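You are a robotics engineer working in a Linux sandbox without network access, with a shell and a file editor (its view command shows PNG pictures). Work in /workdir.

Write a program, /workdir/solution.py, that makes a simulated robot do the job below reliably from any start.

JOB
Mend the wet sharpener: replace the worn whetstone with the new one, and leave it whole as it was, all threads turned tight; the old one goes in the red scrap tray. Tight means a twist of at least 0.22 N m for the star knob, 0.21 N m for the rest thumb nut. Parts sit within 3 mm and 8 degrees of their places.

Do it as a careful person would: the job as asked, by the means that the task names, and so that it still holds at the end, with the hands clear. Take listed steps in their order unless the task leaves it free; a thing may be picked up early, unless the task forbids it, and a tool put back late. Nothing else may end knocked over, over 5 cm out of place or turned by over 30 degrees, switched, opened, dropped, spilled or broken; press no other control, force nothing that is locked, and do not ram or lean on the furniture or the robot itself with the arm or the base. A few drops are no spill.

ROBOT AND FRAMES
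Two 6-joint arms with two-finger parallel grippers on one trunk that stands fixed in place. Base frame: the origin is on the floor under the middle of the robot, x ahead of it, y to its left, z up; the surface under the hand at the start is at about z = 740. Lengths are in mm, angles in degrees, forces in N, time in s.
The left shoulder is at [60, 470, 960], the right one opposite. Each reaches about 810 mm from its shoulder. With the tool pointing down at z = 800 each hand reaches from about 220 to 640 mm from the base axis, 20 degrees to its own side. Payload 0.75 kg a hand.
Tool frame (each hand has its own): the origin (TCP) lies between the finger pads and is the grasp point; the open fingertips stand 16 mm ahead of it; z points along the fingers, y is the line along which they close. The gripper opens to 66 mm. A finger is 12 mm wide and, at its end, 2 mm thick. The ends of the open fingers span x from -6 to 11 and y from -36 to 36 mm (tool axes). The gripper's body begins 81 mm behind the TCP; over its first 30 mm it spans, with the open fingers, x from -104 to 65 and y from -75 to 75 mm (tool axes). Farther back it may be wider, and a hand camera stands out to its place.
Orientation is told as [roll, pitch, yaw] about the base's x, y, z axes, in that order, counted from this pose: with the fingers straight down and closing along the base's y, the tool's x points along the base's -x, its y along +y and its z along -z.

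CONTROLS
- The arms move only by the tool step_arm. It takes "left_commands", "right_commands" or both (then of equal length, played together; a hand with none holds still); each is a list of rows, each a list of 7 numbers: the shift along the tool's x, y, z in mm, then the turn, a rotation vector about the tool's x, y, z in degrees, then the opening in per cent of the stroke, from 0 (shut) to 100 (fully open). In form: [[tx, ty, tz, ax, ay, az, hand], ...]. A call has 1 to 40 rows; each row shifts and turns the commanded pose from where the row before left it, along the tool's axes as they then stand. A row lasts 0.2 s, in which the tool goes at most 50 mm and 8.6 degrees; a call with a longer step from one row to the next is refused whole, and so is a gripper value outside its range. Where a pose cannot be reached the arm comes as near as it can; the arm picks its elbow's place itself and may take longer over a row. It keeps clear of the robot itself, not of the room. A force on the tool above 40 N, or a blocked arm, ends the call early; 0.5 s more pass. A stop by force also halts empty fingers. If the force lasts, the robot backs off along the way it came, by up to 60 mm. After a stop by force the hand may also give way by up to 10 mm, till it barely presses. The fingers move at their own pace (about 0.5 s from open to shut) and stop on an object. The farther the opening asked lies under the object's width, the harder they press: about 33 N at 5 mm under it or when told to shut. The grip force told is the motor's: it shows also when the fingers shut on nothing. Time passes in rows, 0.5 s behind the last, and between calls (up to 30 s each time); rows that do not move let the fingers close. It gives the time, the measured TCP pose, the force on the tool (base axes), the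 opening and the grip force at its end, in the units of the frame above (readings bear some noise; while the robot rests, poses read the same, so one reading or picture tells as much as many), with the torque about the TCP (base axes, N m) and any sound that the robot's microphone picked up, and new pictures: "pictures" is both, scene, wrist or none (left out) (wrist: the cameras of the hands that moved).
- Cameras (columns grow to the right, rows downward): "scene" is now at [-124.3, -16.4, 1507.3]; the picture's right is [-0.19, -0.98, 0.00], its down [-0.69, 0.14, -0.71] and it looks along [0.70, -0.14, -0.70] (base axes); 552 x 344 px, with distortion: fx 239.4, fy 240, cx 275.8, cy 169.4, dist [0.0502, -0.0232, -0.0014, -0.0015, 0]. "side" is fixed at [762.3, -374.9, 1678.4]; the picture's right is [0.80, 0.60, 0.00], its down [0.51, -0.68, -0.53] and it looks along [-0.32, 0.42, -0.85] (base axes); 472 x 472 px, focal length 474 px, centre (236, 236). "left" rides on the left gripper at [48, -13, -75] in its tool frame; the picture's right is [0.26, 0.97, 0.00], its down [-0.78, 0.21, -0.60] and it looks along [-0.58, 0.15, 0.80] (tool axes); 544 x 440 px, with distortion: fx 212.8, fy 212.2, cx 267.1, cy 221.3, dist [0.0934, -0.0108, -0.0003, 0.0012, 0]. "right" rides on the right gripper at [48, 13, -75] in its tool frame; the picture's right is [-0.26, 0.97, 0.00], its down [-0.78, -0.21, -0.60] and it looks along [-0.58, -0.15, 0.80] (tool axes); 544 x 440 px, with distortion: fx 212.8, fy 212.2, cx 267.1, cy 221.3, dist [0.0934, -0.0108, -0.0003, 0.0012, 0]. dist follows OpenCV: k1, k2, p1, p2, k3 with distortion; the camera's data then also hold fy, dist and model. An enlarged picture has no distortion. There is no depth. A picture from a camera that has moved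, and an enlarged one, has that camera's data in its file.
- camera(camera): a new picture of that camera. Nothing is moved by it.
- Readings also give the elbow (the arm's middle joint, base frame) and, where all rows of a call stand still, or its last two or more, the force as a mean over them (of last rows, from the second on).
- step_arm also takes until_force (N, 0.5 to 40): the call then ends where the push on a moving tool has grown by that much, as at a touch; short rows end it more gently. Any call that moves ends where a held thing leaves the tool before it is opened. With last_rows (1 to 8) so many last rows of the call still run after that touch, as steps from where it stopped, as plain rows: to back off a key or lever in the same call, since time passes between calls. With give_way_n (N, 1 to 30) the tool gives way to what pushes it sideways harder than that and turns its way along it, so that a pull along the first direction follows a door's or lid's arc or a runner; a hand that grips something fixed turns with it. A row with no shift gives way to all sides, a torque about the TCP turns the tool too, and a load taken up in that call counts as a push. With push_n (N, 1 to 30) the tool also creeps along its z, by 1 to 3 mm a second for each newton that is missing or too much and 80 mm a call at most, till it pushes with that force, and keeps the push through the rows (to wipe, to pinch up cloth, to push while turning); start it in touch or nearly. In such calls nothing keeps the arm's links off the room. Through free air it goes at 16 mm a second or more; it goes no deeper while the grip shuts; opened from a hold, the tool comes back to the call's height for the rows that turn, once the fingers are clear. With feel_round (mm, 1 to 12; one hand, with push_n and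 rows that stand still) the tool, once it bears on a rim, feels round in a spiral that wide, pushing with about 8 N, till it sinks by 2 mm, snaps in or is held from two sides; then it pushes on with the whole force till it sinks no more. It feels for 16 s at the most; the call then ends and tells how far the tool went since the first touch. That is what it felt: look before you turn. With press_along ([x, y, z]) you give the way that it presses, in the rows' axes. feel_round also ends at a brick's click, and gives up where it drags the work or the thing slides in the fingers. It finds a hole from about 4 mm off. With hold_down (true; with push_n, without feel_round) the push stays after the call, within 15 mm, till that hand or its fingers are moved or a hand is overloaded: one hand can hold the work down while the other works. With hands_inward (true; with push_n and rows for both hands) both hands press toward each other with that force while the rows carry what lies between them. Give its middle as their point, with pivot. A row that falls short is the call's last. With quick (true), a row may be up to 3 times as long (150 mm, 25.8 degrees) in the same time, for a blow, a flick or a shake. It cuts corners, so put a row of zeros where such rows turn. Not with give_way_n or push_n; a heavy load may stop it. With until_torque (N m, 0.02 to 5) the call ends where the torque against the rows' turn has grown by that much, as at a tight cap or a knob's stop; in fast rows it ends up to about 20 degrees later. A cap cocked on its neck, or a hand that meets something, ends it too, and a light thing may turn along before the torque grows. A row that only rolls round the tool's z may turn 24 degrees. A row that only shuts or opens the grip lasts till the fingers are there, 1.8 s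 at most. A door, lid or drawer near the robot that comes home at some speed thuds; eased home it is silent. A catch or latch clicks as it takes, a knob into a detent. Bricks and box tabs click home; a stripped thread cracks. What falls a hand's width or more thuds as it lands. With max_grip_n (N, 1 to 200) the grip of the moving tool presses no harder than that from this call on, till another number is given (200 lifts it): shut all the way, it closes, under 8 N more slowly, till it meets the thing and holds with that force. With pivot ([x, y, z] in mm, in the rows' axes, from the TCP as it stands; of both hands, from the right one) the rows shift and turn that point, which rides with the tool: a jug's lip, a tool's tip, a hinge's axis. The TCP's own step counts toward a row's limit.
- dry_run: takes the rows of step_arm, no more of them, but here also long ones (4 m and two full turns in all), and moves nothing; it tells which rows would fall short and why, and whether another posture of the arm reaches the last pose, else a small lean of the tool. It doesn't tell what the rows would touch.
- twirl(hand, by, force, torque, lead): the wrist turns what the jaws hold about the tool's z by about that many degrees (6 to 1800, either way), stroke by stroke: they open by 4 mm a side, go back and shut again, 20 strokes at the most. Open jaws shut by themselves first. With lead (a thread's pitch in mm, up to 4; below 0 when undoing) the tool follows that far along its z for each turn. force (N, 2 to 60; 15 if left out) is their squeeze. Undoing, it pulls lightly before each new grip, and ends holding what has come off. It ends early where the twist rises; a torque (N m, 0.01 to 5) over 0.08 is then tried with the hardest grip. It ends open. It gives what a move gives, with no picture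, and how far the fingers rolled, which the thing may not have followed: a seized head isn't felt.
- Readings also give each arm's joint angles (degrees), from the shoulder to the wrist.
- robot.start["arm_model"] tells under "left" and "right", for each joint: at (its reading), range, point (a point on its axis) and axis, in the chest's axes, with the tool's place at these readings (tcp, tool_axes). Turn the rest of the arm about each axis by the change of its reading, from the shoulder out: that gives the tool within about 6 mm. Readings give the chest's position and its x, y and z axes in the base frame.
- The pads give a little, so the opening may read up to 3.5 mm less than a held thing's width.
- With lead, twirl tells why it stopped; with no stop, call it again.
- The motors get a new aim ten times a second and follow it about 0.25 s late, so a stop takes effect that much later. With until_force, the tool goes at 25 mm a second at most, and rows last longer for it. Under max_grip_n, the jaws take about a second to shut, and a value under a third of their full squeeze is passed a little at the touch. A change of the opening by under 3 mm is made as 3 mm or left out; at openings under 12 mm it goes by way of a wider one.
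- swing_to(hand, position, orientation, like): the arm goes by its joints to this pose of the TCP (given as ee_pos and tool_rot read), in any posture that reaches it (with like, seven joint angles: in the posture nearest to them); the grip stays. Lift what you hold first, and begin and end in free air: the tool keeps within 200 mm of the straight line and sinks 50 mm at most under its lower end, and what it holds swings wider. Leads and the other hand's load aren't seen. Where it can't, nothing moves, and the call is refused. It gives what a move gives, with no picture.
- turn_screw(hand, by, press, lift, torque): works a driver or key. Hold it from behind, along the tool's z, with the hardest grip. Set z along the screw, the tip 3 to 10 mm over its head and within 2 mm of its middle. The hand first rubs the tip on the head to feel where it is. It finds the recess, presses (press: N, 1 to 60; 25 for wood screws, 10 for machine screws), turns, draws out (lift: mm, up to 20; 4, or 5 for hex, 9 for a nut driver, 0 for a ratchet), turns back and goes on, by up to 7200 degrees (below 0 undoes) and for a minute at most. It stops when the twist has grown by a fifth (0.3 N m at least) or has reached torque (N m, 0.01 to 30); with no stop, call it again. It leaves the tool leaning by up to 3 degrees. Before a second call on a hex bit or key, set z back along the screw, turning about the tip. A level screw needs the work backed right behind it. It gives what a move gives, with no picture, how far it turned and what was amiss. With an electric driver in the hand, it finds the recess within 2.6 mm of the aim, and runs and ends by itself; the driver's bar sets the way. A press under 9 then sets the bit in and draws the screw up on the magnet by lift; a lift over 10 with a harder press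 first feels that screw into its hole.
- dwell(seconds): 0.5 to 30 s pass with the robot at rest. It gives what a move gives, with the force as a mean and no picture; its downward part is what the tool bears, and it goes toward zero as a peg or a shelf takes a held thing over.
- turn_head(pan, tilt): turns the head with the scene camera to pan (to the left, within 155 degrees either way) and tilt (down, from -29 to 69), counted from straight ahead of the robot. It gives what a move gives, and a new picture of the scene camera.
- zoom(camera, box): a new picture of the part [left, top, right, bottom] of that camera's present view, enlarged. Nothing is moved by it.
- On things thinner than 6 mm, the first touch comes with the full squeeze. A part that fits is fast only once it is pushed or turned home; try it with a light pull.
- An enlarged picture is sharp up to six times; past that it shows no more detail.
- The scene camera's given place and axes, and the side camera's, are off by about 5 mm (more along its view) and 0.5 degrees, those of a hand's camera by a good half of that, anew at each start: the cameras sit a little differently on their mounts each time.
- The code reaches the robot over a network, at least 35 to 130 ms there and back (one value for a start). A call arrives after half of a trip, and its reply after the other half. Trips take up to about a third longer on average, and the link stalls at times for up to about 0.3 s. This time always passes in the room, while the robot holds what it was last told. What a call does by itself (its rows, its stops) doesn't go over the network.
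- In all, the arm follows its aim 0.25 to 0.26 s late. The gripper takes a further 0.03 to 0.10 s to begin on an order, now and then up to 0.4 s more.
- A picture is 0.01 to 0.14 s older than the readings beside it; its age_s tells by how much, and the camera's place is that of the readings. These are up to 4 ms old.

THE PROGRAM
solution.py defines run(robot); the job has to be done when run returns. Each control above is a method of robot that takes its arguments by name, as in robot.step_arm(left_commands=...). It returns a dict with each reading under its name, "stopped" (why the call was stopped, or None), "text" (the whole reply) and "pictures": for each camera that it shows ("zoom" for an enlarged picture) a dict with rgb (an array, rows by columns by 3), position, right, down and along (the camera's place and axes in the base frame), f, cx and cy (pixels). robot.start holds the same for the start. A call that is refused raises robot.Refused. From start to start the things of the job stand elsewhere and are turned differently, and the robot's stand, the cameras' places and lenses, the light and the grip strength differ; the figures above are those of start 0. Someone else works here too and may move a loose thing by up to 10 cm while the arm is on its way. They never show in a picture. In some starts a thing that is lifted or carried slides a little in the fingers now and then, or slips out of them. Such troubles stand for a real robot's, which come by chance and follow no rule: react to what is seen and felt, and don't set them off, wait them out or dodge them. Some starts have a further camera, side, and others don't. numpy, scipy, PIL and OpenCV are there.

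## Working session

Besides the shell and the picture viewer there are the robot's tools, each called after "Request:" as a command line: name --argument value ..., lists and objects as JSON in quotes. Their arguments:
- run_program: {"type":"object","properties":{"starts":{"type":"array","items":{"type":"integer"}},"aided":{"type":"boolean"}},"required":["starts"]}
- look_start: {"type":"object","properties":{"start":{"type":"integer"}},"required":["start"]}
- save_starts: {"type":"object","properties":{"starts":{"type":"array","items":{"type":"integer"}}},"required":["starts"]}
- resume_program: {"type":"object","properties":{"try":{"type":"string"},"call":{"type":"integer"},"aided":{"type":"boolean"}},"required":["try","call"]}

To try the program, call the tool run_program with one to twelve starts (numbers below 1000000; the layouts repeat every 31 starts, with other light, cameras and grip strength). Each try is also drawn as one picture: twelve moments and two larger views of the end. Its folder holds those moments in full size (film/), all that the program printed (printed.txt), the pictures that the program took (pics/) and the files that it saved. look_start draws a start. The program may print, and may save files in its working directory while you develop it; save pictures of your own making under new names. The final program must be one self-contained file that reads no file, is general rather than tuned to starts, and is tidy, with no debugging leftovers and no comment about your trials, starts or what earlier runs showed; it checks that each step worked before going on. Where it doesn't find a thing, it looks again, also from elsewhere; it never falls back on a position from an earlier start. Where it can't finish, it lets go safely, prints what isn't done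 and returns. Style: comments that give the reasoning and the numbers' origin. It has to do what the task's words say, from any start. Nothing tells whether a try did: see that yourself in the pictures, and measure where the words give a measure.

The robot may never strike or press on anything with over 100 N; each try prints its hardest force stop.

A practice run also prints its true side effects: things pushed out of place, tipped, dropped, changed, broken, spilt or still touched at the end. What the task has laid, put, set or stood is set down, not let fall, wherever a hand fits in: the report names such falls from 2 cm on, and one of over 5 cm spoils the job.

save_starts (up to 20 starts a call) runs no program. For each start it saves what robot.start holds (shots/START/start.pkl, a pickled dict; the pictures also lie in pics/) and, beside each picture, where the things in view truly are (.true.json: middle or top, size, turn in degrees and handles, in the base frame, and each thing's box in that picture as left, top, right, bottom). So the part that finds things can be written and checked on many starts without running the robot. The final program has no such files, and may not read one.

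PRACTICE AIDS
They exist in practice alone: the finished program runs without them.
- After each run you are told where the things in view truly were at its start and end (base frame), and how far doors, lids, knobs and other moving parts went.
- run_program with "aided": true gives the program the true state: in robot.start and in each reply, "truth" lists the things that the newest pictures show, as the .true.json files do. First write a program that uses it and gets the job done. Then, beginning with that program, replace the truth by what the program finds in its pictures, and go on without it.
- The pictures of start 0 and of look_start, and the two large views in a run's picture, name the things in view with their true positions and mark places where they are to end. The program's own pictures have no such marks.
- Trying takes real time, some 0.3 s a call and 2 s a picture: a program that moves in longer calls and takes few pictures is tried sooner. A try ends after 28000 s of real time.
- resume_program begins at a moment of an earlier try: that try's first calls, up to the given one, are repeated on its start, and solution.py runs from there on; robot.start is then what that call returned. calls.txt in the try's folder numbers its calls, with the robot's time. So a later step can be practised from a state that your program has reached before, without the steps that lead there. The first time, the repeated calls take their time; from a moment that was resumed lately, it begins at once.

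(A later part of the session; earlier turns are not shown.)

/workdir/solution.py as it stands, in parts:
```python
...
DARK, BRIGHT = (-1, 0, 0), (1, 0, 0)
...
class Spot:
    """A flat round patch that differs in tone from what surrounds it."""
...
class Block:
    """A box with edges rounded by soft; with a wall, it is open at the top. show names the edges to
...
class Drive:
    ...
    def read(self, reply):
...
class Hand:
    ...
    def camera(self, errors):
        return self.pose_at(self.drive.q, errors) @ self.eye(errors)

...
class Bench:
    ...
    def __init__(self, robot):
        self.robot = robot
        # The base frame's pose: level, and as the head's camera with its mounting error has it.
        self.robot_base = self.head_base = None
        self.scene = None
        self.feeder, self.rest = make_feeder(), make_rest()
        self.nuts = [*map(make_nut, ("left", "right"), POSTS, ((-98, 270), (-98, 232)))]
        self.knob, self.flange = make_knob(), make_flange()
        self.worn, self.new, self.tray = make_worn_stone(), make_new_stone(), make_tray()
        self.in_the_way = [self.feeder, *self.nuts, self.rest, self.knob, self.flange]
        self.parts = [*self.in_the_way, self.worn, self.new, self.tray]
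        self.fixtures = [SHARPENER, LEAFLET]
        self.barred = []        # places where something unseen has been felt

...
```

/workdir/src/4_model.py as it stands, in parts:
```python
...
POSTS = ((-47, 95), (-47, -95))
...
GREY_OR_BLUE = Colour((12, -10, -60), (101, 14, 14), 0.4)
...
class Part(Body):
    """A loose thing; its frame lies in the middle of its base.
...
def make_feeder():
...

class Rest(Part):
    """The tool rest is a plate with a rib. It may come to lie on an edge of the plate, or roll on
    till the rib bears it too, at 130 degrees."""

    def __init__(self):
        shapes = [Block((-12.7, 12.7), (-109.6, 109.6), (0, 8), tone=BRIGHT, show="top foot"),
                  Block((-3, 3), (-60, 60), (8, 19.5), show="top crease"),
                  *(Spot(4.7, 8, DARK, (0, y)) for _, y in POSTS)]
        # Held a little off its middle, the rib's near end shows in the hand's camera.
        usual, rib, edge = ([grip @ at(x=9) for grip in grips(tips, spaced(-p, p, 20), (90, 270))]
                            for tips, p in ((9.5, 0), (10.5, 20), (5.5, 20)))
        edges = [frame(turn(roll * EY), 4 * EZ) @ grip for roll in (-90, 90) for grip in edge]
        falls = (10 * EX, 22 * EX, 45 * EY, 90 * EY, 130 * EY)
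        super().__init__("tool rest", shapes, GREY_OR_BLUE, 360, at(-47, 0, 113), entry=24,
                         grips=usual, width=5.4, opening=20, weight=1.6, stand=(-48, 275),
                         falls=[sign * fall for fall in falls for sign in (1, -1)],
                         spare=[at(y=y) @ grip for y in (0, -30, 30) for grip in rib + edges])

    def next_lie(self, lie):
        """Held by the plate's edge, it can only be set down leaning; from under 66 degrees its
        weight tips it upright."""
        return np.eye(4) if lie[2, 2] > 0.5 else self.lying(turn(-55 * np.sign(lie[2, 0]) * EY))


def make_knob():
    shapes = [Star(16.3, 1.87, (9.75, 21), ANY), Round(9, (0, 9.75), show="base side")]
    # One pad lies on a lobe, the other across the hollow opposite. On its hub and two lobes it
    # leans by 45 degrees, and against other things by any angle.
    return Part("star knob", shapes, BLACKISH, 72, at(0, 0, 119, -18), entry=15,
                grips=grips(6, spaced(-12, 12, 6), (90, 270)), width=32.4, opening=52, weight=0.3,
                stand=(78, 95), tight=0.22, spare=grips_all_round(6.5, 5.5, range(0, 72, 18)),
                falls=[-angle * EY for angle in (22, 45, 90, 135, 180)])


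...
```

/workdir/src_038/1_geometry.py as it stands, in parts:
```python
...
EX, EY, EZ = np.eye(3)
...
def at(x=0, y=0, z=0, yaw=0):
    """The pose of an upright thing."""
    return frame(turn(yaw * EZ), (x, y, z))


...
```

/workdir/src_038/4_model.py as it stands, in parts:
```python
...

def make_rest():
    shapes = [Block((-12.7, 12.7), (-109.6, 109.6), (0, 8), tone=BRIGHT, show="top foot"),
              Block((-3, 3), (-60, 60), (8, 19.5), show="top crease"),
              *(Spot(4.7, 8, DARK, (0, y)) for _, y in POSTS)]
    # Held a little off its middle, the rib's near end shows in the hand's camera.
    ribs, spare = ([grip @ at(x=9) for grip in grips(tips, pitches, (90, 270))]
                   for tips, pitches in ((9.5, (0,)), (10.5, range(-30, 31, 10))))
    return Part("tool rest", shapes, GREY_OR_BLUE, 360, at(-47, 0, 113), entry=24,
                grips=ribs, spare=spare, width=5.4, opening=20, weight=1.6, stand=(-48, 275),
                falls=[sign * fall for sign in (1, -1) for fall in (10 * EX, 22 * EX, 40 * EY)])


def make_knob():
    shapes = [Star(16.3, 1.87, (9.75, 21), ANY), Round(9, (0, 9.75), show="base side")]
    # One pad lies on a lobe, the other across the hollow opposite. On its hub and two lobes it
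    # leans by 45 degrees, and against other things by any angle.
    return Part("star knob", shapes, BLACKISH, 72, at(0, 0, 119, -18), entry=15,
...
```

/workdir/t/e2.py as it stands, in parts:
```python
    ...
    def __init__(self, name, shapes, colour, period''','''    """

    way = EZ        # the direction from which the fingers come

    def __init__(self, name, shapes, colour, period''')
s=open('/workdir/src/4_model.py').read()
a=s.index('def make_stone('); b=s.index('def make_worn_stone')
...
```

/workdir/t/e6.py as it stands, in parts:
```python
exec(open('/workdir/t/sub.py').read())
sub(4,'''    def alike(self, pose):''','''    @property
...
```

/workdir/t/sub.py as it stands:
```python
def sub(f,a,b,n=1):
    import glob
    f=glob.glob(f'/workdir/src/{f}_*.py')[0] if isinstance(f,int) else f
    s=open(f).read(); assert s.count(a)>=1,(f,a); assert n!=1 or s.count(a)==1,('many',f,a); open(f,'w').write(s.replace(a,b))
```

```bash
cd /workdir; cat src/8_job.py
```

```text
# -------------------------------------------------------------------------------------- the job

PITCH = 1.25        # of the M8 threads
LOOSE = 7           # a nut or the knob is free, and rests on its thread's start, this far up
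STROKE = 288        # four lobes of the knob; the wrist has 350 degrees
# A bore catches its pin from about 1.2 mm off. After a miss, the aim goes round in two rings,
# each beginning along the tool's x, where its camera is least sure.
RETRIES = [(0, 0), (0, 0), (1.4, 0), (-1.4, 0), (0, 1.3), (0, -1.3),
           (2.6, 0), (-2.6, 0), (1.4, 2), (-1.4, -2), (1.4, -2), (-1.4, 2)]


class Job:
    def __init__(self, robot):
        self.bench = Bench(robot)
        self.hands = [Hand(robot, side, self.bench) for side in ("left", "right")]
        self.hand = None        # the one over the board; the other waits
        self.part = None        # the one that it works on
        self.tried = []         # the tool's poses that this step has used

    def steps(self):
        """The steps in the leaflet's order, each as its words, its method and any arguments."""
        bench = self.bench
        yield "find the sharpener", self.survey
        yield "find the scrap tray", bench.search_board, bench.tray
        yield "find the new stone", bench.find_new_stone
        for hand in self.hands:
            yield f"calibrate the {hand.drive.side} hand", self.calibrate, hand
        for part in bench.in_the_way:
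            yield f"take off the {part.name}", self.lay_aside, part
        yield "put the worn stone in the scrap tray", self.scrap, bench.worn
        for part in [bench.new, *reversed(bench.in_the_way)]:
            if part.tight:
                yield f"fit and tighten the {part.name}", self.fasten, part
            else:
                yield f"fit the {part.name}", self.refit, part

    def persist(self, words, method, *arguments):
        self.tried = []
        for attempt in range(6):
            try:
                if attempt:
                    self.recover()
                return method(*arguments)
            except Trouble as trouble:
                print(f"Trying to {words}: {trouble}.")
        raise GiveUp("no attempt worked")

    def recover(self):
        """After a trouble, lay aside what the hand holds for a fresh grip, get the hand clear, and
        see afresh where and how the part lies."""
        hand, part = self.hand, self.part
        if hand and hand.holds():
            # If no stand will do, it goes back where it came from.
            self.put(part, lambda hand: self.stands(part)(hand) + [(99, part.pose)])
        elif hand and hand.held:
            hand.let_go()
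        elif hand:
            hand.drive.set_jaws(np.clip(hand.drive.gap + 8, hand.drive.opening, Drive.STROKE))
        if hand:
            hand.move(up(hand.tool, 30), free=False)
        if part:
            self.search(part)

    def finish(self):
        """Leave both hands empty and clear of the work."""
        hand = self.hand
        if hand and not hand.holds():
            self.part = None
        try:
            if hand and (hand.held or hand.drive.opening == 0):
                self.persist("let go", self.recover)
        except GiveUp:
            if hand.held:       # lower it till something bears it
                hand.slide(hand.tool, 0, TABLE - hand.tool[2, 3], 4)
                hand.let_go()
        self.use(None)

    # ---- getting ready

    def survey(self):
        for drive in (hand.drive for hand in self.hands):
            way = drive.arm.idle - drive.q
            drive.follow([drive.q + share * way for share in eased(np.abs(way).max() / 4)])
        self.bench.find_sharpener()

    def use(self, hand):
        if self.hand not in (None, hand):
            self.hand.withdraw()
        self.hand = hand

    def calibrate(self, hand):
        """Look at the sharpener from well above it. Turning the hand between the looks tells the
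        errors of the arm from those of the camera's mount."""
        self.use(hand)
        for x, y, z, yaw in ((-80, 100, 235, -35), (-90, 20, 220, 25), (-10, 140, 215, -90)):
            hand.travel(down((x, y * hand.arm.sign, z), yaw * hand.arm.sign))
            hand.look()
        if not (hand.calibrated and hand.knows_fingers):
            raise Trouble("its camera does not make out the sharpener and the fingers")

    # ---- choosing hand, grip and place
    # Places are given as a function of the hand: a list of prices and poses, cheapest first.

    def stands(self, part):
        return lambda hand: self.bench.stands(part, hand.arm.sign)

    def clearings(self, part, lie, places):
        """Places all over the board for the part to lie like that, priced by how well a hand
        could go on from there: to turn it farther up, or else to take it to the places."""
        reliefs, places = self.reliefs(part), lru_cache(places)
        if toppled(lie):
            onward = [(hand, grip) for hand, grip in product(self.hands, part.spare)
                      if max((T @ grip)[2, 2] for T in (lie, part.next_lie(lie))) < -0.6]
        else:
            onward = [(hand, grip) for hand, grip in product(self.hands, part.grips)
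                      if self.best_place(hand, part, grip, places(hand), reliefs)[0] < np.inf]
        step, margin = (8, 4) if part.radius > 50 else (24, 6)      # a large part fits few places
        spots = lattice(spaced(-90, 150, step), spaced(-360, 360, step), [0])
        turns = [at(yaw=yaw) @ lie for yaw in range(0, 360, 30)]
        priced = [(min(hand.strain(pose @ grip, part, 6, reliefs) for hand, grip in onward), pose)
                  for pose in self.bench.free_poses(part, spots, turns, margin) if onward]
        priced = sorted((pair for pair in priced if pair[0] < np.inf), key=first)
        return lambda hand: priced

    def reliefs(self, part):
        """The map that the hand must clear, and two with wider margins that it had better."""
        tight = (self.hand and self.hand.held) or (part and part.cramped)
        return [self.bench.relief(part, margin) for margin in (0 if tight else 2, 4, 9)]

    def effort(self, hand, tool, *circumstances):
        """The strain, and a price for each time that the pose has been used before: what has to be
        done again had better be done in another way."""
        return (hand.strain(tool, *circumstances)
                + 2.5 * sum(not apart(tool, past, 35, 35) for past in self.tried))

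    def best_place(self, hand, part, grip, places, reliefs):
        best, choice = np.inf, None
        for price, pose in places:
            if price > best:
                break
            price += self.effort(hand, pose @ grip, part, part.guided(pose) + 6, reliefs)
            if price < best:
                best, choice = price, pose
        return best, choice

    def plan(self, part, places):
        """The hand and the grip that best take the part to one of the places; None if neither
        hand reaches both ends. The part's pose is spun to the like-looking one that is meant."""
        reliefs, best, choice = self.reliefs(part), np.inf, None
        starts, places = part.alike(part.pose), lru_cache(places)
        usual = not (part.overturned or part.cramped)
        for hand, grip in product(self.hands, part.grips if usual else part.spare):
            price, start = self.best_place(hand, part, grip, starts, reliefs)
            if price < best:
                price += self.best_place(hand, part, grip, places(hand), reliefs)[0]
                price += hand is not self.hand
            if price < best:
                best, choice, part.pose = price, (hand, grip), start
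        return choice

    # ---- finding a part

    def regard(self, part, distance, span):
        """Point a hand at the part's place from that far, and tell what may be the part."""
        centre = apply(part.pose, part.middle)
        centre[2] = self.bench.relief(part, 6).under(centre[None])[0] + part.middle[2]
        reliefs = self.reliefs(None)
        tools = [down(centre, yaw, pitch) @ frame(place=-distance * EZ)
                 for yaw in range(0, 360, 30) for pitch in range(-40, 41, 10)]
        price, hand, tool = min(
            ((self.effort(hand, tool, part, 0, reliefs) + 3 * (hand is not self.hand), hand, tool)
             for hand, tool in product(self.hands, tools)), key=first)
        if price == np.inf:
            return []
        self.use(hand)
        self.tried.append(tool)
        hand.drive.opening = Drive.STROKE
        hand.travel(tool)
        return self.bench.candidates(hand.look(), part, centre, 2 * [span], hand.riders())

    def search(self, part):
        """Find a part that has fallen or been moved: roughly from high over its last place, or
        else from the head; then from close by, which shows how it lies. A match that isn't clear
        counts only if it stays the best."""
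        last, seen, part.fallen = part.pose, [], True
        for from_head in (False, True):
            if from_head:
                self.use(None)
            fits = self.bench.board_candidates(part) if from_head else self.regard(part, 170, MOVED)
            for guess in distinct(fits)[:3]:
                part.pose = guess
                fits = self.regard(part, min(170, 30 + 2 * part.radius), 20)
                if self.bench.choose(part, fits, CLEAR):
                    return
                seen += fits[:1]
            part.pose = last
        if not self.bench.choose(part, sorted(seen, key=lambda fitted: -fitted[1].share)):
            raise Trouble(f"the {part.name} is not to be seen")

    def find(self, part):
        """Look at the part. Tells whether it and the things round it were where they were left."""
        bench, view, riders = self.bench, self.hand.look(), self.hand.riders()
        if bench.locate(view, part, riders):
            return not bench.any_moved(view, bench.neighbours(part, part.pose), riders)
        self.search(part)
        return False

    # ---- carrying

    def hover(self, part, places):
        """Bring a hand over the part, till it lies where the grip was planned. Returns that."""
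        self.part = part
        for _ in range(4):
            choice = self.plan(part, places)
            if choice is None:
                return None
            hand, grip = choice
            self.use(hand)
            hand.drive.opening = part.opening
            self.tried.append(part.pose @ grip)
            way = part.way(part.pose @ grip)
            hand.travel(up(part.pose @ grip, part.height + 12, way))
            if self.find(part):
                miss = hand.miss(up(part.pose @ grip, part.height + 12, way))
                if (length(miss.reshape(2, 3)) < 9).all():
                    return grip
        raise Trouble("it does not lie where it was seen")

    def pick(self, part, places):
        """Take the part and lift it free. False if no hand can take it to the places."""
        if part.threaded:
            self.undo(part)
        grip = self.hover(part, places)
        if grip is None:
            return False
        hand, way = self.hand, part.way(part.pose @ grip)
        hand.settle(up(part.pose @ grip, part.height + 6, way), 1.5)
        if not hand.slide(part.pose @ grip, part.height + 6, 4, 12, way):
            raise Trouble("the fingers came down on something")
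        seen = self.bench.locate(hand.look(), part, hand.riders())
        if not seen or (length(hand.miss(part.pose @ grip).reshape(2, 3)) > 14).any():
            raise Trouble("it is not between the fingers")
        hand.settle(part.pose @ grip, 0.9)
        hand.take(part, grip)
        start = hand.tool
        if not hand.slide(start, 0, part.guided(part.pose) + 7, 5):
            hand.move(start, free=False)
            hand.let_go()
            part.threaded = bool(part.tight and part.guided(part.pose))
            raise Trouble("it does not come free")
        return True

    def approach(self, part, places):
        """Bring the held part close over the best of the places, and return that. It stays higher
        than the loose things round there till a look has shown that none has been moved."""
        hand, bench = self.hand, self.bench
        for _ in range(5):
            _, place = self.best_place(hand, part, inverse(hand.inhand), places(hand),
                                       self.reliefs(part))
            if place is None:
                break
            things = bench.neighbours(part, place)
            height = 14 + max([part.guided(place)]
                              + [(thing.pose - place)[2, 3] + thing.height for thing in things])
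            self.tried.append(place @ inverse(hand.inhand))
            hand.travel(up(self.tried[-1], height))
            view = hand.look()
            hand.see_held(view)
            if bench.any_moved(view, things, hand.riders()):
                continue
            # The part may hide a low thing that has been moved under it, so it feels its way.
            line = place @ inverse(hand.inhand)
            if not things or height < 27:
                return place
            hand.move(up(line, 27))
            if hand.slide(line, 27, 6, 7):
                return place
            bench.barred.append(Body(part.shapes, place))
            hand.move(up(line, height), free=False)
        raise Trouble("the hand cannot get it there as it holds it")

    def put(self, part, places):
        """Set the held part down at the best of the places, and see where it has come to lie."""
        hand = self.hand
        place = self.approach(part, places)
        depth = part.guided(place)
        for retry in RETRIES if depth else RETRIES[:2]:
            aim = frame(place=apply(at(yaw=heading(hand.tool[:, 0])), (*retry, 0))) @ place
            hand.settle(up(aim @ inverse(hand.inhand), depth + 5), 1.5)
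            if depth:
                hand.see_held(hand.look())
                hand.settle(up(aim @ inverse(hand.inhand), depth + 4), 0.8)
            # The last step presses lightly, so that the part surely stands before it is let go.
            line = aim @ inverse(hand.inhand)
            hand.slide(line, depth + 4, -1.5, 3.5)
            if hand.miss(line)[2] > (-2.5 if depth else -4):
                break
            hand.slide(hand.tool, 0, hand.miss(line)[2] + depth + 6, 5)
        else:
            raise Trouble("it does not go down into its place")
        hand.let_go()
        hand.slide(hand.tool, 0, part.height + 12, 15, part.way(hand.tool))
        self.find(part)

    def bring(self, part, places):
        """Tells whether a hand could take the part to one of the places, and has done so."""
        if not self.pick(part, places):
            return False
        self.put(part, places)
        return True

    def carry(self, part, places):
        """Bring the part to the places, if need be by way of others: a toppled one is turned up
        a quarter turn at a time, and from a clearing another grip or hand may reach farther. As
        a last resort the hand tries every grip, with the fingers less wide."""
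        part.cramped = False
        for _ in range(8):
            lie = part.lie_at(part.pose)[0] if part.overturned else np.eye(4)
            if part.overturned:
                if self.bring(part, self.clearings(part, part.next_lie(lie), places)):
                    continue
            elif self.bring(part, places):
                if not toppled(part.pose):
                    return
                continue
            if not self.bring(part, self.clearings(part, lie, places)):
                if part.cramped:
                    break
                part.cramped = True
        raise Trouble("neither hand can bring it to its place")

    def lay_aside(self, part):
        if not self.bench.stands_free(part):
            self.carry(part, self.stands(part))

    def scrap(self, part):
        tray = self.bench.tray
        self.carry(part, lambda hand: part.alike(up(tray.pose, TRAY_FLOOR)))
        inside = apply(inverse(tray.pose), part.pose[:3, 3])
        if np.abs(inside[:2]).max() > 26 or tilt(part.pose) > 6:
            raise Trouble("it does not lie flat in the tray")

    def refit(self, part):
        place = up(part.seat, LOOSE if part.tight else 0)
        if not part.sits(place):
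            self.carry(part, lambda hand: part.alike(place))
        if not part.sits(place):
            raise Trouble("it does not sit in its place")

    def fasten(self, part):
        if not part.threaded:
            self.refit(part)
        self.tighten(part)

    # ---- threads

    def over_thread(self, part):
        """Bring a hand round the part, with its wrist in the middle of its range. Returns the
        tool's pose there; it is the same at any height of the part, as the pads are long enough."""
        centre = up(part.seat, min(part.grips, key=tilt)[2, 3])[:3, 3]
        # The hand at work keeps on, unless it would be much stretched and the other one less so.
        hand = min(self.hands, key=lambda hand: (
            max(Hand.EASY, length(hand.wrist(down(centre)))) + 2 * (hand is not self.hand)))
        self.part = part

        def axis():
            yaws = heading(part.pose[:, 0]) + 90 + np.arange(0, 360, 36)
            poses = [hand.within_reach(down(centre, yaw)) for yaw in yaws]
            return min(poses, key=lambda pose: abs(hand.joints(pose)[5]))

        def go_over():
            self.use(hand)
            hand.drive.opening = part.opening
            hand.travel(up(axis(), part.height + 12))

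        go_over()
        if not self.find(part):
            go_over()
        if length((part.pose - part.seat)[:2, 3]) > 3 or toppled(part.pose):
            part.threaded = False
            raise Trouble("it is not on its thread")
        if tilt(axis()) > 6:
            raise GiveUp(f"neither hand can stand straight over the {part.name}")
        hand.settle(up(axis(), part.height + 8), 1.5)
        if not hand.slide(axis(), part.height + 8, 2, 12):
            raise Trouble("the fingers came down on something")
        hand.look()
        part.untouched = False
        return axis()

    def angle(self, axis):
        """How far the hand is turned about the thread."""
        hand = self.hand
        return hand.arm.sign * (hand.joints(axis) - hand.drive.q)[5]

    def wind(self, axis, angle):
        """Turn the open hand to that angle about the thread, and centre it there. It turns a
        little higher up, or a finger might dip beside the tool rest and pull the hand aside."""
        hand, goal = self.hand, axis @ at(yaw=angle)
        hand.move(up(axis @ at(yaw=self.angle(axis)), 6), free=False)
        stopped = hand.drive.roll(angle - self.angle(axis), until_torque=0.25)
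        if stopped or length(hand.miss(goal)[:2]) > 12:
            raise Trouble("a finger caught on something")
        hand.settle(goal, 1.0)

    def stroke(self, part, axis, way, **options):
        """One turn of the wrist with the part. Tells whether the twist ended it."""
        drive = self.hand.drive
        self.wind(axis, -way * STROKE / 2)
        self.hand.shut_on(part)
        stopped = drive.roll(way * STROKE, **options)
        if abs(drive.gap - part.width) > 5:
            raise Trouble("it has slipped out of the fingers")
        drive.set_jaws(part.opening)
        return stopped

    def risen(self, part, axis):
        """How far the part stands over its seat, as seen from just above it."""
        self.wind(axis, 0)
        self.hand.slide(axis, 0, part.height + 12, 15)
        self.find(part)
        rise = (part.pose - part.seat)[2, 3]
        part.threaded = rise < LOOSE - 2
        return rise

    def undo(self, part):
        axis = self.over_thread(part)
        turns = max(0, part.seat[2, 3] + LOOSE - part.pose[2, 3]) / PITCH + 1
        for _ in range(int(np.ceil(turns * 360 / STROKE))):
            self.stroke(part, axis, -1)
        part.pose = at(*part.seat[:3, 3] + LOOSE * EZ, heading(part.pose[:, 0]))
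        self.risen(part, axis)
        if part.threaded:
            raise Trouble("it has not come up its thread")

    def tighten(self, part):
        axis = self.over_thread(part)
        hand, drive = self.hand, self.hand.drive
        # A stop comes a quarter of a second late, so the last turn before the seat goes slowly.
        # In quick rows the wrist's own drag can show as 0.12 N m.
        part.threaded = True
        quick = ((part.pose - part.seat)[2, 3] / PITCH - 0.8) * 360 / STROKE
        for count in range(int(quick) + 5):
            if self.stroke(part, axis, 1, step=24 if count + 1 < quick else 8, until_torque=0.22):
                break
        # Grip afresh with room to turn on, a whole number of the knob's lobes back.
        self.wind(axis, self.angle(axis) % 72 - 72)
        drive.roll(-6)
        drive.roll(6, step=2)
        friction, twists = drive.twist, []
        hand.shut_on(part)
        # The twist grows by about 0.02 N m a degree, till the pads slip at about 0.35.
        while len(twists) < 25 and max(twists, default=0) < 1.5 * part.tight:
            drive.roll(2)
            twists.append(friction - drive.twist)
        drive.relax()
        drive.set_jaws(part.opening)
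        part.pose = at(*part.seat[:3, 3], heading(part.pose[:, 0]))
        if self.risen(part, axis) > 2.5 or max(twists) < 1.15 * part.tight:
            raise Trouble("it is not tight on its seat")


def run(robot):
    job = Job(robot)
    steps = list(job.steps())
    try:
        while steps:
            job.persist(*steps[0])
            steps.pop(0)
    except (GiveUp, robot.Refused) as reason:
        print(f"Giving up: {reason}. Not done: {'; '.join(step[0] for step in steps)}.")
    try:
        job.finish()
    except (GiveUp, Trouble, robot.Refused) as reason:
        print(f"The hand is not clear of the work: {reason}.")
```

```bash
cd /workdir; cat src/7_bench.py; cat t/d163.py t/d163b.py
```

```text
# ------------------------------------------------------------------------------------ the bench

MOVED = 110         # someone may move a loose thing by up to 10 cm
CLEAR = 0.78        # shadows and grooves can match up to three quarters of a small part's outline


def merit(fitted):
    """The points of a fit that found an edge, less a part of those that did not."""
    _, found = fitted
    return found.count * found.share


def fixed(found):
    """A piece of a straight edge matches anywhere along it, and so does not fix a place."""
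    return np.linalg.eigvalsh(found.covariance[:2, :2]).max() < 2.5 ** 2


def distinct(fits):
    """The poses of the fits that match best, one for each place."""
    poses = []
    for pose, found in sorted(fits, key=lambda fitted: -fitted[1].share):
        if found.share > 0.5 and found.count > 13 and all(
                length((pose - other)[:2, 3]) > 25 for other in poses):
            poses.append(pose)
    return poses


class Bench:
    """What is known of the sharpener and the loose things round it."""

    def __init__(self, robot):
        self.robot = robot
        # The base frame's pose: level, and as the head's camera with its mounting error has it.
        self.robot_base = self.head_base = None
        self.scene = None
        self.feeder, self.rest = make_feeder(), Rest()
        self.nuts = [*map(make_nut, ("left", "right"), POSTS, ((-98, 270), (-98, 232)))]
        self.knob, self.flange = make_knob(), make_flange()
        self.worn, self.new, self.tray = make_worn_stone(), make_new_stone(), make_tray()
        self.in_the_way = [self.feeder, *self.nuts, self.rest, self.knob, self.flange]
        self.parts = [*self.in_the_way, self.worn, self.new, self.tray]
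        self.fixtures = [SHARPENER, LEAFLET]
        self.barred = []        # places where something unseen has been felt

    def lying(self, but):
        return [part for part in self.parts if part is not but and part.pose is not None]

    def landmarks(self):
        return [SHARPENER, SPINDLE, *(part for part in self.parts if part.untouched)]

    def relief(self, but, margin, more=()):
        return Relief([*self.fixtures, *more, *map(Part.enclosed, self.lying(but))], margin)

    def free_poses(self, part, spots, turns, margin, reserved=()):
        """Spot by spot, the poses in which the part would lie on the board or the housing, clear
        of all else by the margin. What is over 30 mm high is passed on a longer way down and may
        be tipped over, so it gets three times the margin."""
        ground = self.relief(part, 0)
        near, far = (self.relief(part, k * margin, [*reserved, *self.barred]) for k in (1, 3))
        for (x, y, _), level in zip(spots, ground.under(spots)):
            for pose in (at(x, y, level) @ turned for turned in turns if level in (0, DECK)):
                points = apply(pose, part.points)
                if (near.under(points).max() <= level and far.under(points).max() <= level + 30
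                        and (ground.under(points) == level).mean() > 0.8):
                    yield pose

    def stands(self, part, sign):
        """Free places for the part, each with a price for its distance from the part's usual
        stand on that side."""
        usual = np.array([*part.stand, 0]) * (1, sign, 1)
        ways = lattice(spaced(-240, 240, 4), spaced(-200, 200, 8), [0])
        turns = [at(yaw=yaw) for yaw in range(0, 360 if part.period == 360 else 1, 90)]
        # The stands of the larger parts that are still to come off are kept free.
        reserved = [Body(other.shapes, at(other.stand[0], sign * other.stand[1]))
                    for other in (self.rest, self.flange) if other.untouched and other is not part]
        poses = self.free_poses(part, usual + ways[np.argsort(length(ways))], turns, 4, reserved)
        return [(length(pose[:2, 3] - usual[:2]) / 3, pose @ spin)
                for pose in islice(poses, 250) for spin in part.spins]

    def stands_free(self, part):
        """Whether the part stands upright where it is in nothing's way."""
        spot, yaw = part.pose[:3, 3], heading(part.pose[:, 0])
        return any(length(offset(pose, part.pose)) < 5
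                   for pose in self.free_poses(part, spot[None], [at(yaw=yaw)], 0))

    # ---- finding things

    def find_sharpener(self):
        """Fix the sharpener's frame by the head's camera. The robot faces the table, so the
        search covers what the arms can reach, with the board at about the height of the table."""
        for pan, tilt_down in ((0, 50), (20, 45), (-20, 55)):
            view = View(self.robot.turn_head(pan=pan, tilt=tilt_down)["pictures"]["scene"])
            guesses = likely_poses(view, SHARPENER.shapes, np.array([430, 0, BOARD_HEIGHT]),
                                   (180, 330), [at(yaw=yaw) for yaw in range(-24, 25, 6)])
            pose, found = max((fit(view, Body(SHARPENER.shapes, guess), [], [np.eye(4)],
                                   variances(10, 10, 5, 0.4, 0.4, 3)) for guess in guesses),
                              key=lambda result: result[1].count)
            if found.share < 0.4:
                continue
            self.scene, self.head_base = view, inverse(pose)
            view.pose = self.head_base @ view.told
            close = self.overview(MIDDLE, (200, 420))
            found = aim_camera(close, self.landmarks(), [], 1, variances(3 * [5], 3 * [0.4]))
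            if found.share > 0.45:
                self.head_base = close.pose @ inverse(close.told)
                self.robot_base = inverse(upright(inverse(self.head_base)))
                return
        raise GiveUp("the sharpener is not to be seen")

    def overview(self, centre, span):
        """An enlarged picture from the head, of the table within span of the centre."""
        corners = centre * (1, 1, 0) + lattice(*((-half, half) for half in span), (0, 90))
        pixels = self.scene.project(corners)
        box = np.clip([pixels.min(0), pixels.max(0)], 0, self.scene.size).astype(int)
        view = View(self.robot.zoom(camera="scene", box=box.ravel().tolist())["pictures"]["zoom"])
        view.pose = self.head_base @ view.told
        return view

    def fit_near(self, view, part, believed, riders):
        """The part's pose and its match, within some millimetres of the believed pose."""
        yaws = ((-8, 0, 8) if toppled(believed) else spaced(-36, 36, 9) if part.period == 72
                else (-4, 0, 4) if part.period else (0,))

        def trial(pose, spread, lean):
            shifts = (spaced(-2 * s, 2 * s, 1.5) if s > 1 else [0] for s in spread)
            moves = [shifted(np.eye(4), np.array([*shift, 0, 0, yaw]), pose[:3, 3])
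                     for *shift, yaw in lattice(*shifts, yaws)]
            return fit(view, Body(part.shapes, pose), self.cover(part, riders), moves,
                       variances(spread, lean, lean, max(yaws) + 0.1))

        # One picture tells a small thing's distance badly. So it is taken to be centred on its
        # spindle or stud, or to lie on what is under it, unless that fits clearly worse.
        pose, relief = part.levelled(believed), self.relief(part, 0)
        if part.guided(pose):
            pose[:2, 3], spread = part.seat[:2, 3], (0.5, 0.5, 3)
        else:
            ground = np.median(relief.under(apply(pose, part.points)))
            pose, spread = up(pose, ground - part.lowest(pose)), (3, 3, 0.8)
        pose, found = trial(pose, spread, 1)
        leans = part.fallen and apart(pose, believed, 4, 4)     # on something, as last seen
        if found.share < 0.75 or leans:
            other, loose = trial(believed, (3, 3, 2), 3)
            lead = 0.03 if leans else 0.2
            if loose.share > found.share + lead and part.sunk(other, relief) < 5:
                return other, loose
        return pose, found

    def locate(self, view, part, riders=()):
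        pose, found = self.fit_near(view, part, part.pose, riders)
        if part.fallen and found.share < 0.85:      # how it lies may show better from here
            fits = self.candidates(view, part, apply(part.pose, part.middle), (8, 8), riders)
            if fits and fits[0][1].share > found.share + 0.12:
                pose, found = fits[0]
        if part is self.feeder:
            pose = self.by_spout(view, pose, riders)
        if part is self.rest and 0.4 < found.share < 0.93 and not part.guided(pose):
            # Its long edges match anywhere along it, so a move that way costs only a few points.
            other, moved = max((self.fit_near(view, part, pose @ at(y=way), riders)
                                for way in spaced(-MOVED, MOVED, 10)), key=merit)
            if moved.share > max(CLEAR, found.share + 0.04):
                pose, found = other, moved
        return (self.has_colour(view, part, pose, riders)
                and self.accept(part, pose, found, 0.4 if toppled(pose) else 0.5))

    def by_spout(self, view, pose, riders):
        """The feeder's pose, turned to where its thin spout shows: all else of it looks alike
        from four sides, and outweighs the spout in a match."""
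        def blue_edges(T):
            bottle, spout = Body(self.feeder.shapes[:2], T), Body(self.feeder.shapes[2:3], T)
            outline = Outline(view, [spout], self.cover(self.feeder, [*riders, bottle]))
            return len(outline.points) and (outline.nearby_edges(view, 2)[1][:, 0] > 0.5).sum()

        turned = max((pose @ at(yaw=yaw) for yaw in (90, 180, 270)), key=blue_edges)
        return turned if blue_edges(turned) > blue_edges(pose) + 3 else pose

    def has_colour(self, view, part, pose, riders):
        """Edges alone can be had by chance, as among the worn stone's grooves."""
        points, others = apply(pose, part.core), self.cover(part, riders)
        points = points[view.shows(points) & ~hidden(view.eye, points, others, 1, 5)]
        return len(points) > 2 and view.coloured(points[None], part.colour)[0] >= part.colour.share

    def candidates(self, view, part, centre, span, riders=(), raised=0, fallen=True):
        """Fits of the part within span of the centre, best first. It may be on its seat, or on
        whatever else is there; if it has fallen, it may lie in any way."""
        relief, others = self.relief(part, 0), self.cover(part, riders)
        feet, wide = part.points[::len(part.points) // 100 + 1], max(span) > 50
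        fine = np.clip(np.degrees(4 * view.pixel_size(centre) / part.radius), 4, 15)
        step = 15 if wide and not part.period else fine
        twins = [nut for nut in self.nuts if part in self.nuts and nut is not part]
        fits = []

        def sift(turned, places):
            points = apply(turned, feet)
            ground = relief.under((places[:, None] + points).reshape(-1, 3))
            heights = ground.reshape(len(places), -1) - points[:, 2]
            places[:, 2] = heights.max(1) + raised
            # It must be borne on every side of its middle, as nearly as the few lies allow.
            bearing = heights > heights.max(1, keepdims=True) - 3 - part.radius / 6
            borne = (bearing @ (points @ compass(1, 1)[1].T > -part.radius / 8)).all(1)
            share = view.coloured(places[:, None] + apply(turned, part.core), part.colour)
            return places[borne & (share > 0.7 * part.colour.share)]

        def consider(pose, found):
            if self.has_colour(view, part, pose, riders) and all(
                    length((pose - twin.pose)[:2, 3]) > twin.radius for twin in twins):
                # A wrong lie can match well too: often by sinking into the ground, and, as it
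                # shows more of its edges, by a fifth more points than the upright one.
                doubt = (1 + (part.sunk(pose, relief) / 4) ** 2) * (1.2 if pose[2, 2] < 0.99 else 1)
                fits.append((pose, found._replace(count=found.count / doubt)))

        if part.seat is not None and (abs(part.seat[:2, 3] - centre[:2]) < span).all():
            consider(*self.fit_near(view, part, up(part.seat, 3), riders))
        for lie in part.lies if fallen else part.lies[:1]:
            # From afar only the place matters, and a lean that lifts the rim by 14 mm hardly shows.
            if wide and 1 < np.radians(tilt(lie)) * part.radius < 14:
                continue
            turns = [at(yaw=yaw) @ lie for yaw in self.yaws(part, lie, step)]
            covariance = variances(6, 6, 3, 5, 5, 5 if len(turns) > 1 else 0.1)
            for guess in likely_poses(view, part.shapes, centre, span, turns, sift):
                body = Body(part.shapes, guess)
                consider(*fit(view, body, others, [np.eye(4)], covariance, (9, 5, 3)))
            if wide and any(found.share > 0.88 and found.count > 25 for _, found in fits):
                break
        return sorted(fits, key=merit, reverse=True)

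    def yaws(self, part, lie, step):
        """The ways that the part may point when it lies like that."""
        if part is self.rest:       # both ends look alike; it is taken to have turned least
            return heading(part.pose[:, 1]) + np.arange(-180, 0, step)
        return np.arange(0, (part.period or 1) if tilt(lie) < 1 else 360, step)

    def board_candidates(self, part, **options):
        """As candidates, from the head: on each half of the board and the table round it."""
        fits = []
        for centre in np.array([(20.0, 220, 0), (20, -220, 0)]):
            view = self.overview(centre, (210, 260))
            fits += self.candidates(view, part, centre, (180, 230), **options)
        return sorted(fits, key=merit, reverse=True)

    def choose(self, part, fits, share=0.55, count=14):
        return bool(fits) and self.accept(part, *fits[0], share, count)

    def neighbours(self, part, place):
        """The loose things that someone could have moved into the way of the part at that place."""
        return [thing for thing in self.lying(part)
                if not (part.guided(place) or thing.guided(thing.pose))
                and length((thing.pose - place)[:2, 3]) < thing.radius + part.radius + MOVED]

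    def any_moved(self, view, things, riders):
        """Whether any of the things is seen to have left its place, and is found at another."""
        before = [thing.pose[:3, 3] for thing in things]
        for thing, centre in zip(things, before):
            if len(Outline(view, [thing], self.cover(thing, riders)).points) < 20:
                continue
            pose, found = self.fit_near(view, thing, thing.pose, riders)
            if found.share < 0.45:
                fits = self.candidates(view, thing, centre, 2 * [MOVED], riders, fallen=False)
                self.choose(thing, [one for one in fits if fixed(one[1])], CLEAR, 30)
            elif thing is self.tray and fixed(found):       # the head has seen it only roughly
                self.accept(thing, pose, found, CLEAR)
        return any(length(thing.pose[:3, 3] - centre) > 8 for thing, centre in zip(things, before))

    def cover(self, part, riders):
        return [*riders, SHARPENER, SPINDLE, *self.lying(part)]

    @staticmethod
    def accept(part, pose, found, share, count=14):
        if found.share < share or found.count < count:
            return False
        # A slight tilt is the match's error: the part stands on something level.
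        level = part.levelled(pose)
        part.pose = pose if length(offset(pose, level)[3:]) > 3 else level
        return True

    def search_board(self, part, raised=0):
        if not self.choose(part, self.board_candidates(part, raised=raised, fallen=False)):
            raise Trouble(f"the {part.name} is not to be seen")

    def find_new_stone(self):
        self.search_board(self.new, BATTENS.top)
        self.fixtures.append(Body([BATTENS], at(*self.new.pose[:2, 3])))
exec(open('/workdir/t/plain.py').read())
job=job_at('039_start163',8); b=job.bench; hand=job.hands[1]
o=(465,-50,752)
def view_of(name,gap):
    p=pic('038_start163',name); v=View(p)
    # arm pose from the told camera
    tool=v.told@inverse(hand.mount); q=hand.arm.joints(tool); hand.drive.q=q; hand.drive.gap=gap
    hand.drive.picture=lambda:p
    v=hand.look(); return p,v,hand.riders()
if __name__=='__main__':
  ims=[];labels=[]
  for name in sys.argv[1:]:
    p,v,R=view_of(name+'_right',66)
    b.rest.pose=b.rest.seat.copy(); b.rest.untouched=False
    t=time.time()
    fits=b.candidates(v,b.rest,np.array([-27,-82,98.]),(20,20),R)
    print(name,round(time.time()-t))
    for pose,m in fits[:5]: print('   ',round(merit((pose,m))),round(m.share,2),apply(pose,b.rest.middle),'yaw',round(heading(pose[:,0])),'z row',pose[2,:3],round(tilt(pose)))
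    ims.append(draw(p['rgb'],v,[Body(b.rest.shapes,fits[0][0])] if fits else [],b.cover(b.rest,R),zoom=1.5)); labels.append(name)
  sheet(ims,2,labels=labels)
exec(open('/workdir/t/d163.py').read().split("if __name__")[0])
job.hand=hand; part=b.rest; part.untouched=False; part.fallen=True
def show(pose,label):
    part.pose=pose; part.cramped=False; t=time.time()
    lie=part.lie_at(pose)[0] if part.overturned else np.eye(4)
    places=job.clearings(part,part.next_lie(lie),job.stands(part)) if part.overturned else job.stands(part)
    c=job.plan(part,places)
    if c is None and not part.overturned: part.cramped=True; c=job.plan(part,places)
    if c is None: print(label,'NONE',round(time.time()-t)); return
    h,g=c; pl=job.best_place(h,part,g,places(h),job.reliefs(part))[1]
    print(label,'over',part.overturned,'cr',part.cramped,h.drive.side,'grip at',apply(g,PADS),'z',g[:3,2],'tool z',(part.pose@g)[:3,2],'place',pl[:3,3],round(heading(pl[:,1])),round(tilt(pl)),'tool z there',(pl@g)[:3,2],round(time.time()-t),flush=True)
def rolled(x,y,z,yaw,roll):
    R=turn(yaw*EZ)@turn(roll*EY); return frame(R,np.array([x,y,z])-R@part.middle)
if sys.argv[1]=='a':
    for r in (-44,-38,-20): show(rolled(-28.5,-82,98,65,r),f'163 {r}')
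    for r in (90,-90,130,-130): show(at(-40,-200,0,10)@part.lying(turn(r*EY)),f'board {r}')
else:
    for r in (90,-90,130,-130): show(at(-20,150,0,80)@part.lying(turn(r*EY)),f'board left {r}')
    for r in (90,-90,130,-130): show(at(-90,0,75,0)@part.lying(turn(r*EY)),f'deck {r}')
```

```bash
cd /workdir; cp -r src src_040; cat t/sub.py; grep -n "def toppled" -A4 src/1_geometry.py; grep -n "def tilt" -A5 src/1_geometry.py
python3 - <<'E'
exec(open('t/sub.py').read())
s=open('src/4_model.py').read()
i=s.index('class Rest(Part):'); j=s.index('def make_knob')
new='''def make_rest():
    shapes = [Block((-12.7, 12.7), (-109.6, 109.6), (0, 8), tone=BRIGHT, show="top foot"),
              Block((-3, 3), (-60, 60), (8, 19.5), show="top crease"),
              *(Spot(4.7, 8, DARK, (0, y)) for _, y in POSTS)]
    # Held a little off its middle, the rib's near end shows in the hand's camera.
    usual, spare = ([grip @ at(x=9) for grip in grips(tips, pitches, (90, 270))]
                    for tips, pitches in ((9.5, (0,)), (10.5, range(-30, 31, 10))))
    # It may come to lean with one end on the housing, or with one edge on the stone.
    falls = (10 * EX, 21 * EX, 31 * EX, 45 * EY)
    return Part("tool rest", shapes, GREY_OR_BLUE, 360, at(-47, 0, 113), entry=24,
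                grips=usual, width=5.4, opening=20, weight=1.6, stand=(-48, 275),
                falls=[sign * fall for fall in falls for sign in (1, -1)],
                spare=[at(y=y) @ grip for y in (0, -30, 30) for grip in spare])


'''
open('src/4_model.py','w').write(s[:i]+new+s[j:])
sub(7,'make_feeder(), Rest()','make_feeder(), make_rest()')
E
./build.sh; diff sol_038.py solution.py; cp solution.py sol_041.py; cp sol_038.py solution.py; cat t/plain.py | head -30
```

```text
def sub(f,a,b,n=1):
    import glob
    f=glob.glob(f'/workdir/src/{f}_*.py')[0] if isinstance(f,int) else f
    s=open(f).read(); assert s.count(a)>=1,(f,a); assert n!=1 or s.count(a)==1,('many',f,a); open(f,'w').write(s.replace(a,b))
118:def toppled(T):
119-    return T[2, 2] < 0.75       # by more than about 40 degrees
120-
121-
122-def first(items):
114:def tilt(T):
115-    return np.degrees(np.arccos(min(1.0, abs(T[2, 2]))))
116-
117-
118-def toppled(T):
119-    return T[2, 2] < 0.75       # by more than about 40 degrees
719,720d718
<     way = EZ        # the direction from which the fingers come
< 
750a749,752
>     def way(self, tool):
>         """Where the fingers come from and leave to: above, but along a leaning part's faces."""
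>         return unit(EZ - tool[2, 1] * tool[:3, 1]) if tilt(self.pose) > 10 else EZ
> 
829,830c831,834
<     ribs, spare = ([grip @ at(x=9) for grip in grips(tips, pitches, (90, 270))]
<                    for tips, pitches in ((9.5, (0,)), (10.5, range(-30, 31, 10))))
---
>     usual, spare = ([grip @ at(x=9) for grip in grips(tips, pitches, (90, 270))]
>                     for tips, pitches in ((9.5, (0,)), (10.5, range(-30, 31, 10))))
>     # It may come to lean with one end on the housing, or with one edge on the stone.
>     falls = (10 * EX, 21 * EX, 31 * EX, 45 * EY)
832,833c836,838
<                 grips=ribs, spare=spare, width=5.4, opening=20, weight=1.6, stand=(-48, 275),
<                 falls=[sign * fall for sign in (1, -1) for fall in (10 * EX, 22 * EX, 40 * EY)])
---
>                 grips=usual, width=5.4, opening=20, weight=1.6, stand=(-48, 275),
>                 falls=[sign * fall for fall in falls for sign in (1, -1)],
>                 spare=[at(y=y) @ grip for y in (0, -30, 30) for grip in spare])
867,868c872
<     @property
<     def way(self):
---
>     def way(self, tool):
1336c1340
<         part.cramped = False
---
>         part.fallen, part.cramped = toppled(part.pose), False
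1567c1571
<             return heading(part.pose[:, 0]) + np.arange(-90, 90, step)
---
>             return heading(part.pose[:, 1]) + np.arange(-180, 0, step)
1738c1742,1743
<         spots = lattice(spaced(-90, 150, 24), spaced(-360, 360, 24), [0])
---
>         step, margin = (8, 4) if part.radius > 50 else (24, 6)      # a large part fits few places
>         spots = lattice(spaced(-90, 150, step), spaced(-360, 360, step), [0])
1741c1746
<                   for pose in self.bench.free_poses(part, spots, turns, 6) if onward]
---
>                   for pose in self.bench.free_poses(part, spots, turns, margin) if onward]
1841c1846,1847
<             hand.travel(up(part.pose @ grip, part.height + 12, part.way))
---
>             way = part.way(part.pose @ grip)
>             hand.travel(up(part.pose @ grip, part.height + 12, way))
1843c1849
<                 miss = hand.miss(up(part.pose @ grip, part.height + 12, part.way))
---
>                 miss = hand.miss(up(part.pose @ grip, part.height + 12, way))
1855,1857c1861,1863
<         hand = self.hand
<         hand.settle(up(part.pose @ grip, part.height + 6, part.way), 1.5)
<         if not hand.slide(part.pose @ grip, part.height + 6, 4, 12, part.way):
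---
>         hand, way = self.hand, part.way(part.pose @ grip)
>         hand.settle(up(part.pose @ grip, part.height + 6, way), 1.5)
>         if not hand.slide(part.pose @ grip, part.height + 6, 4, 12, way):
1921c1927
<         hand.slide(hand.tool, 0, part.height + 12, 15)
---
>         hand.slide(hand.tool, 0, part.height + 12, 15, part.way(hand.tool))
# helpers for pictures of plain runs
exec(open('/workdir/t/common.py').read())
def pic(run,name):
    f=f'/workdir/runs/{run}/pics/{name}'; j=json.load(open(f+'.json')); j['rgb']=np.array(Image.open(f+'.png').convert('RGB')); return j
def aimed(run,name,origin,extra=(),span=7,corr=np.eye(4)):
    p=pic(run,name); v=View(p); v.pose=frame(place=-np.array(origin,float))@v.told@corr
    m=aim_camera(v,[SHARPENER,*extra],[],span,variances(3*[8],3*[2])); return p,v,m
MOUNT={'left':frame(np.array([[0.26,0.97,0],[-0.78,0.21,-0.6],[-0.58,0.15,0.8]]).T,(48,-13,-75)),'right':frame(np.array([[-0.26,0.97,0],[-0.78,-0.21,-0.6],[-0.58,-0.15,0.8]]).T,(48,13,-75))}
def looked(run,name,o,b,gap,corr=np.eye(4),span=7):
    p=pic(run,name); v=View(p); v.pose=frame(place=-np.array(o,float))@v.told@corr
    R=lambda:[fingers(gap).moved(v.pose@inverse(MOUNT[name.split('_')[1]]))]
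    m=aim_camera(v,[SHARPENER,SPINDLE],R()+b.lying(None),span,variances(3*[8],3*[2]))
    m=aim_camera(v,[SHARPENER,SPINDLE],R()+b.lying(None),0,variances(3*[3],3*[1]))
    return p,v,m,R()
```

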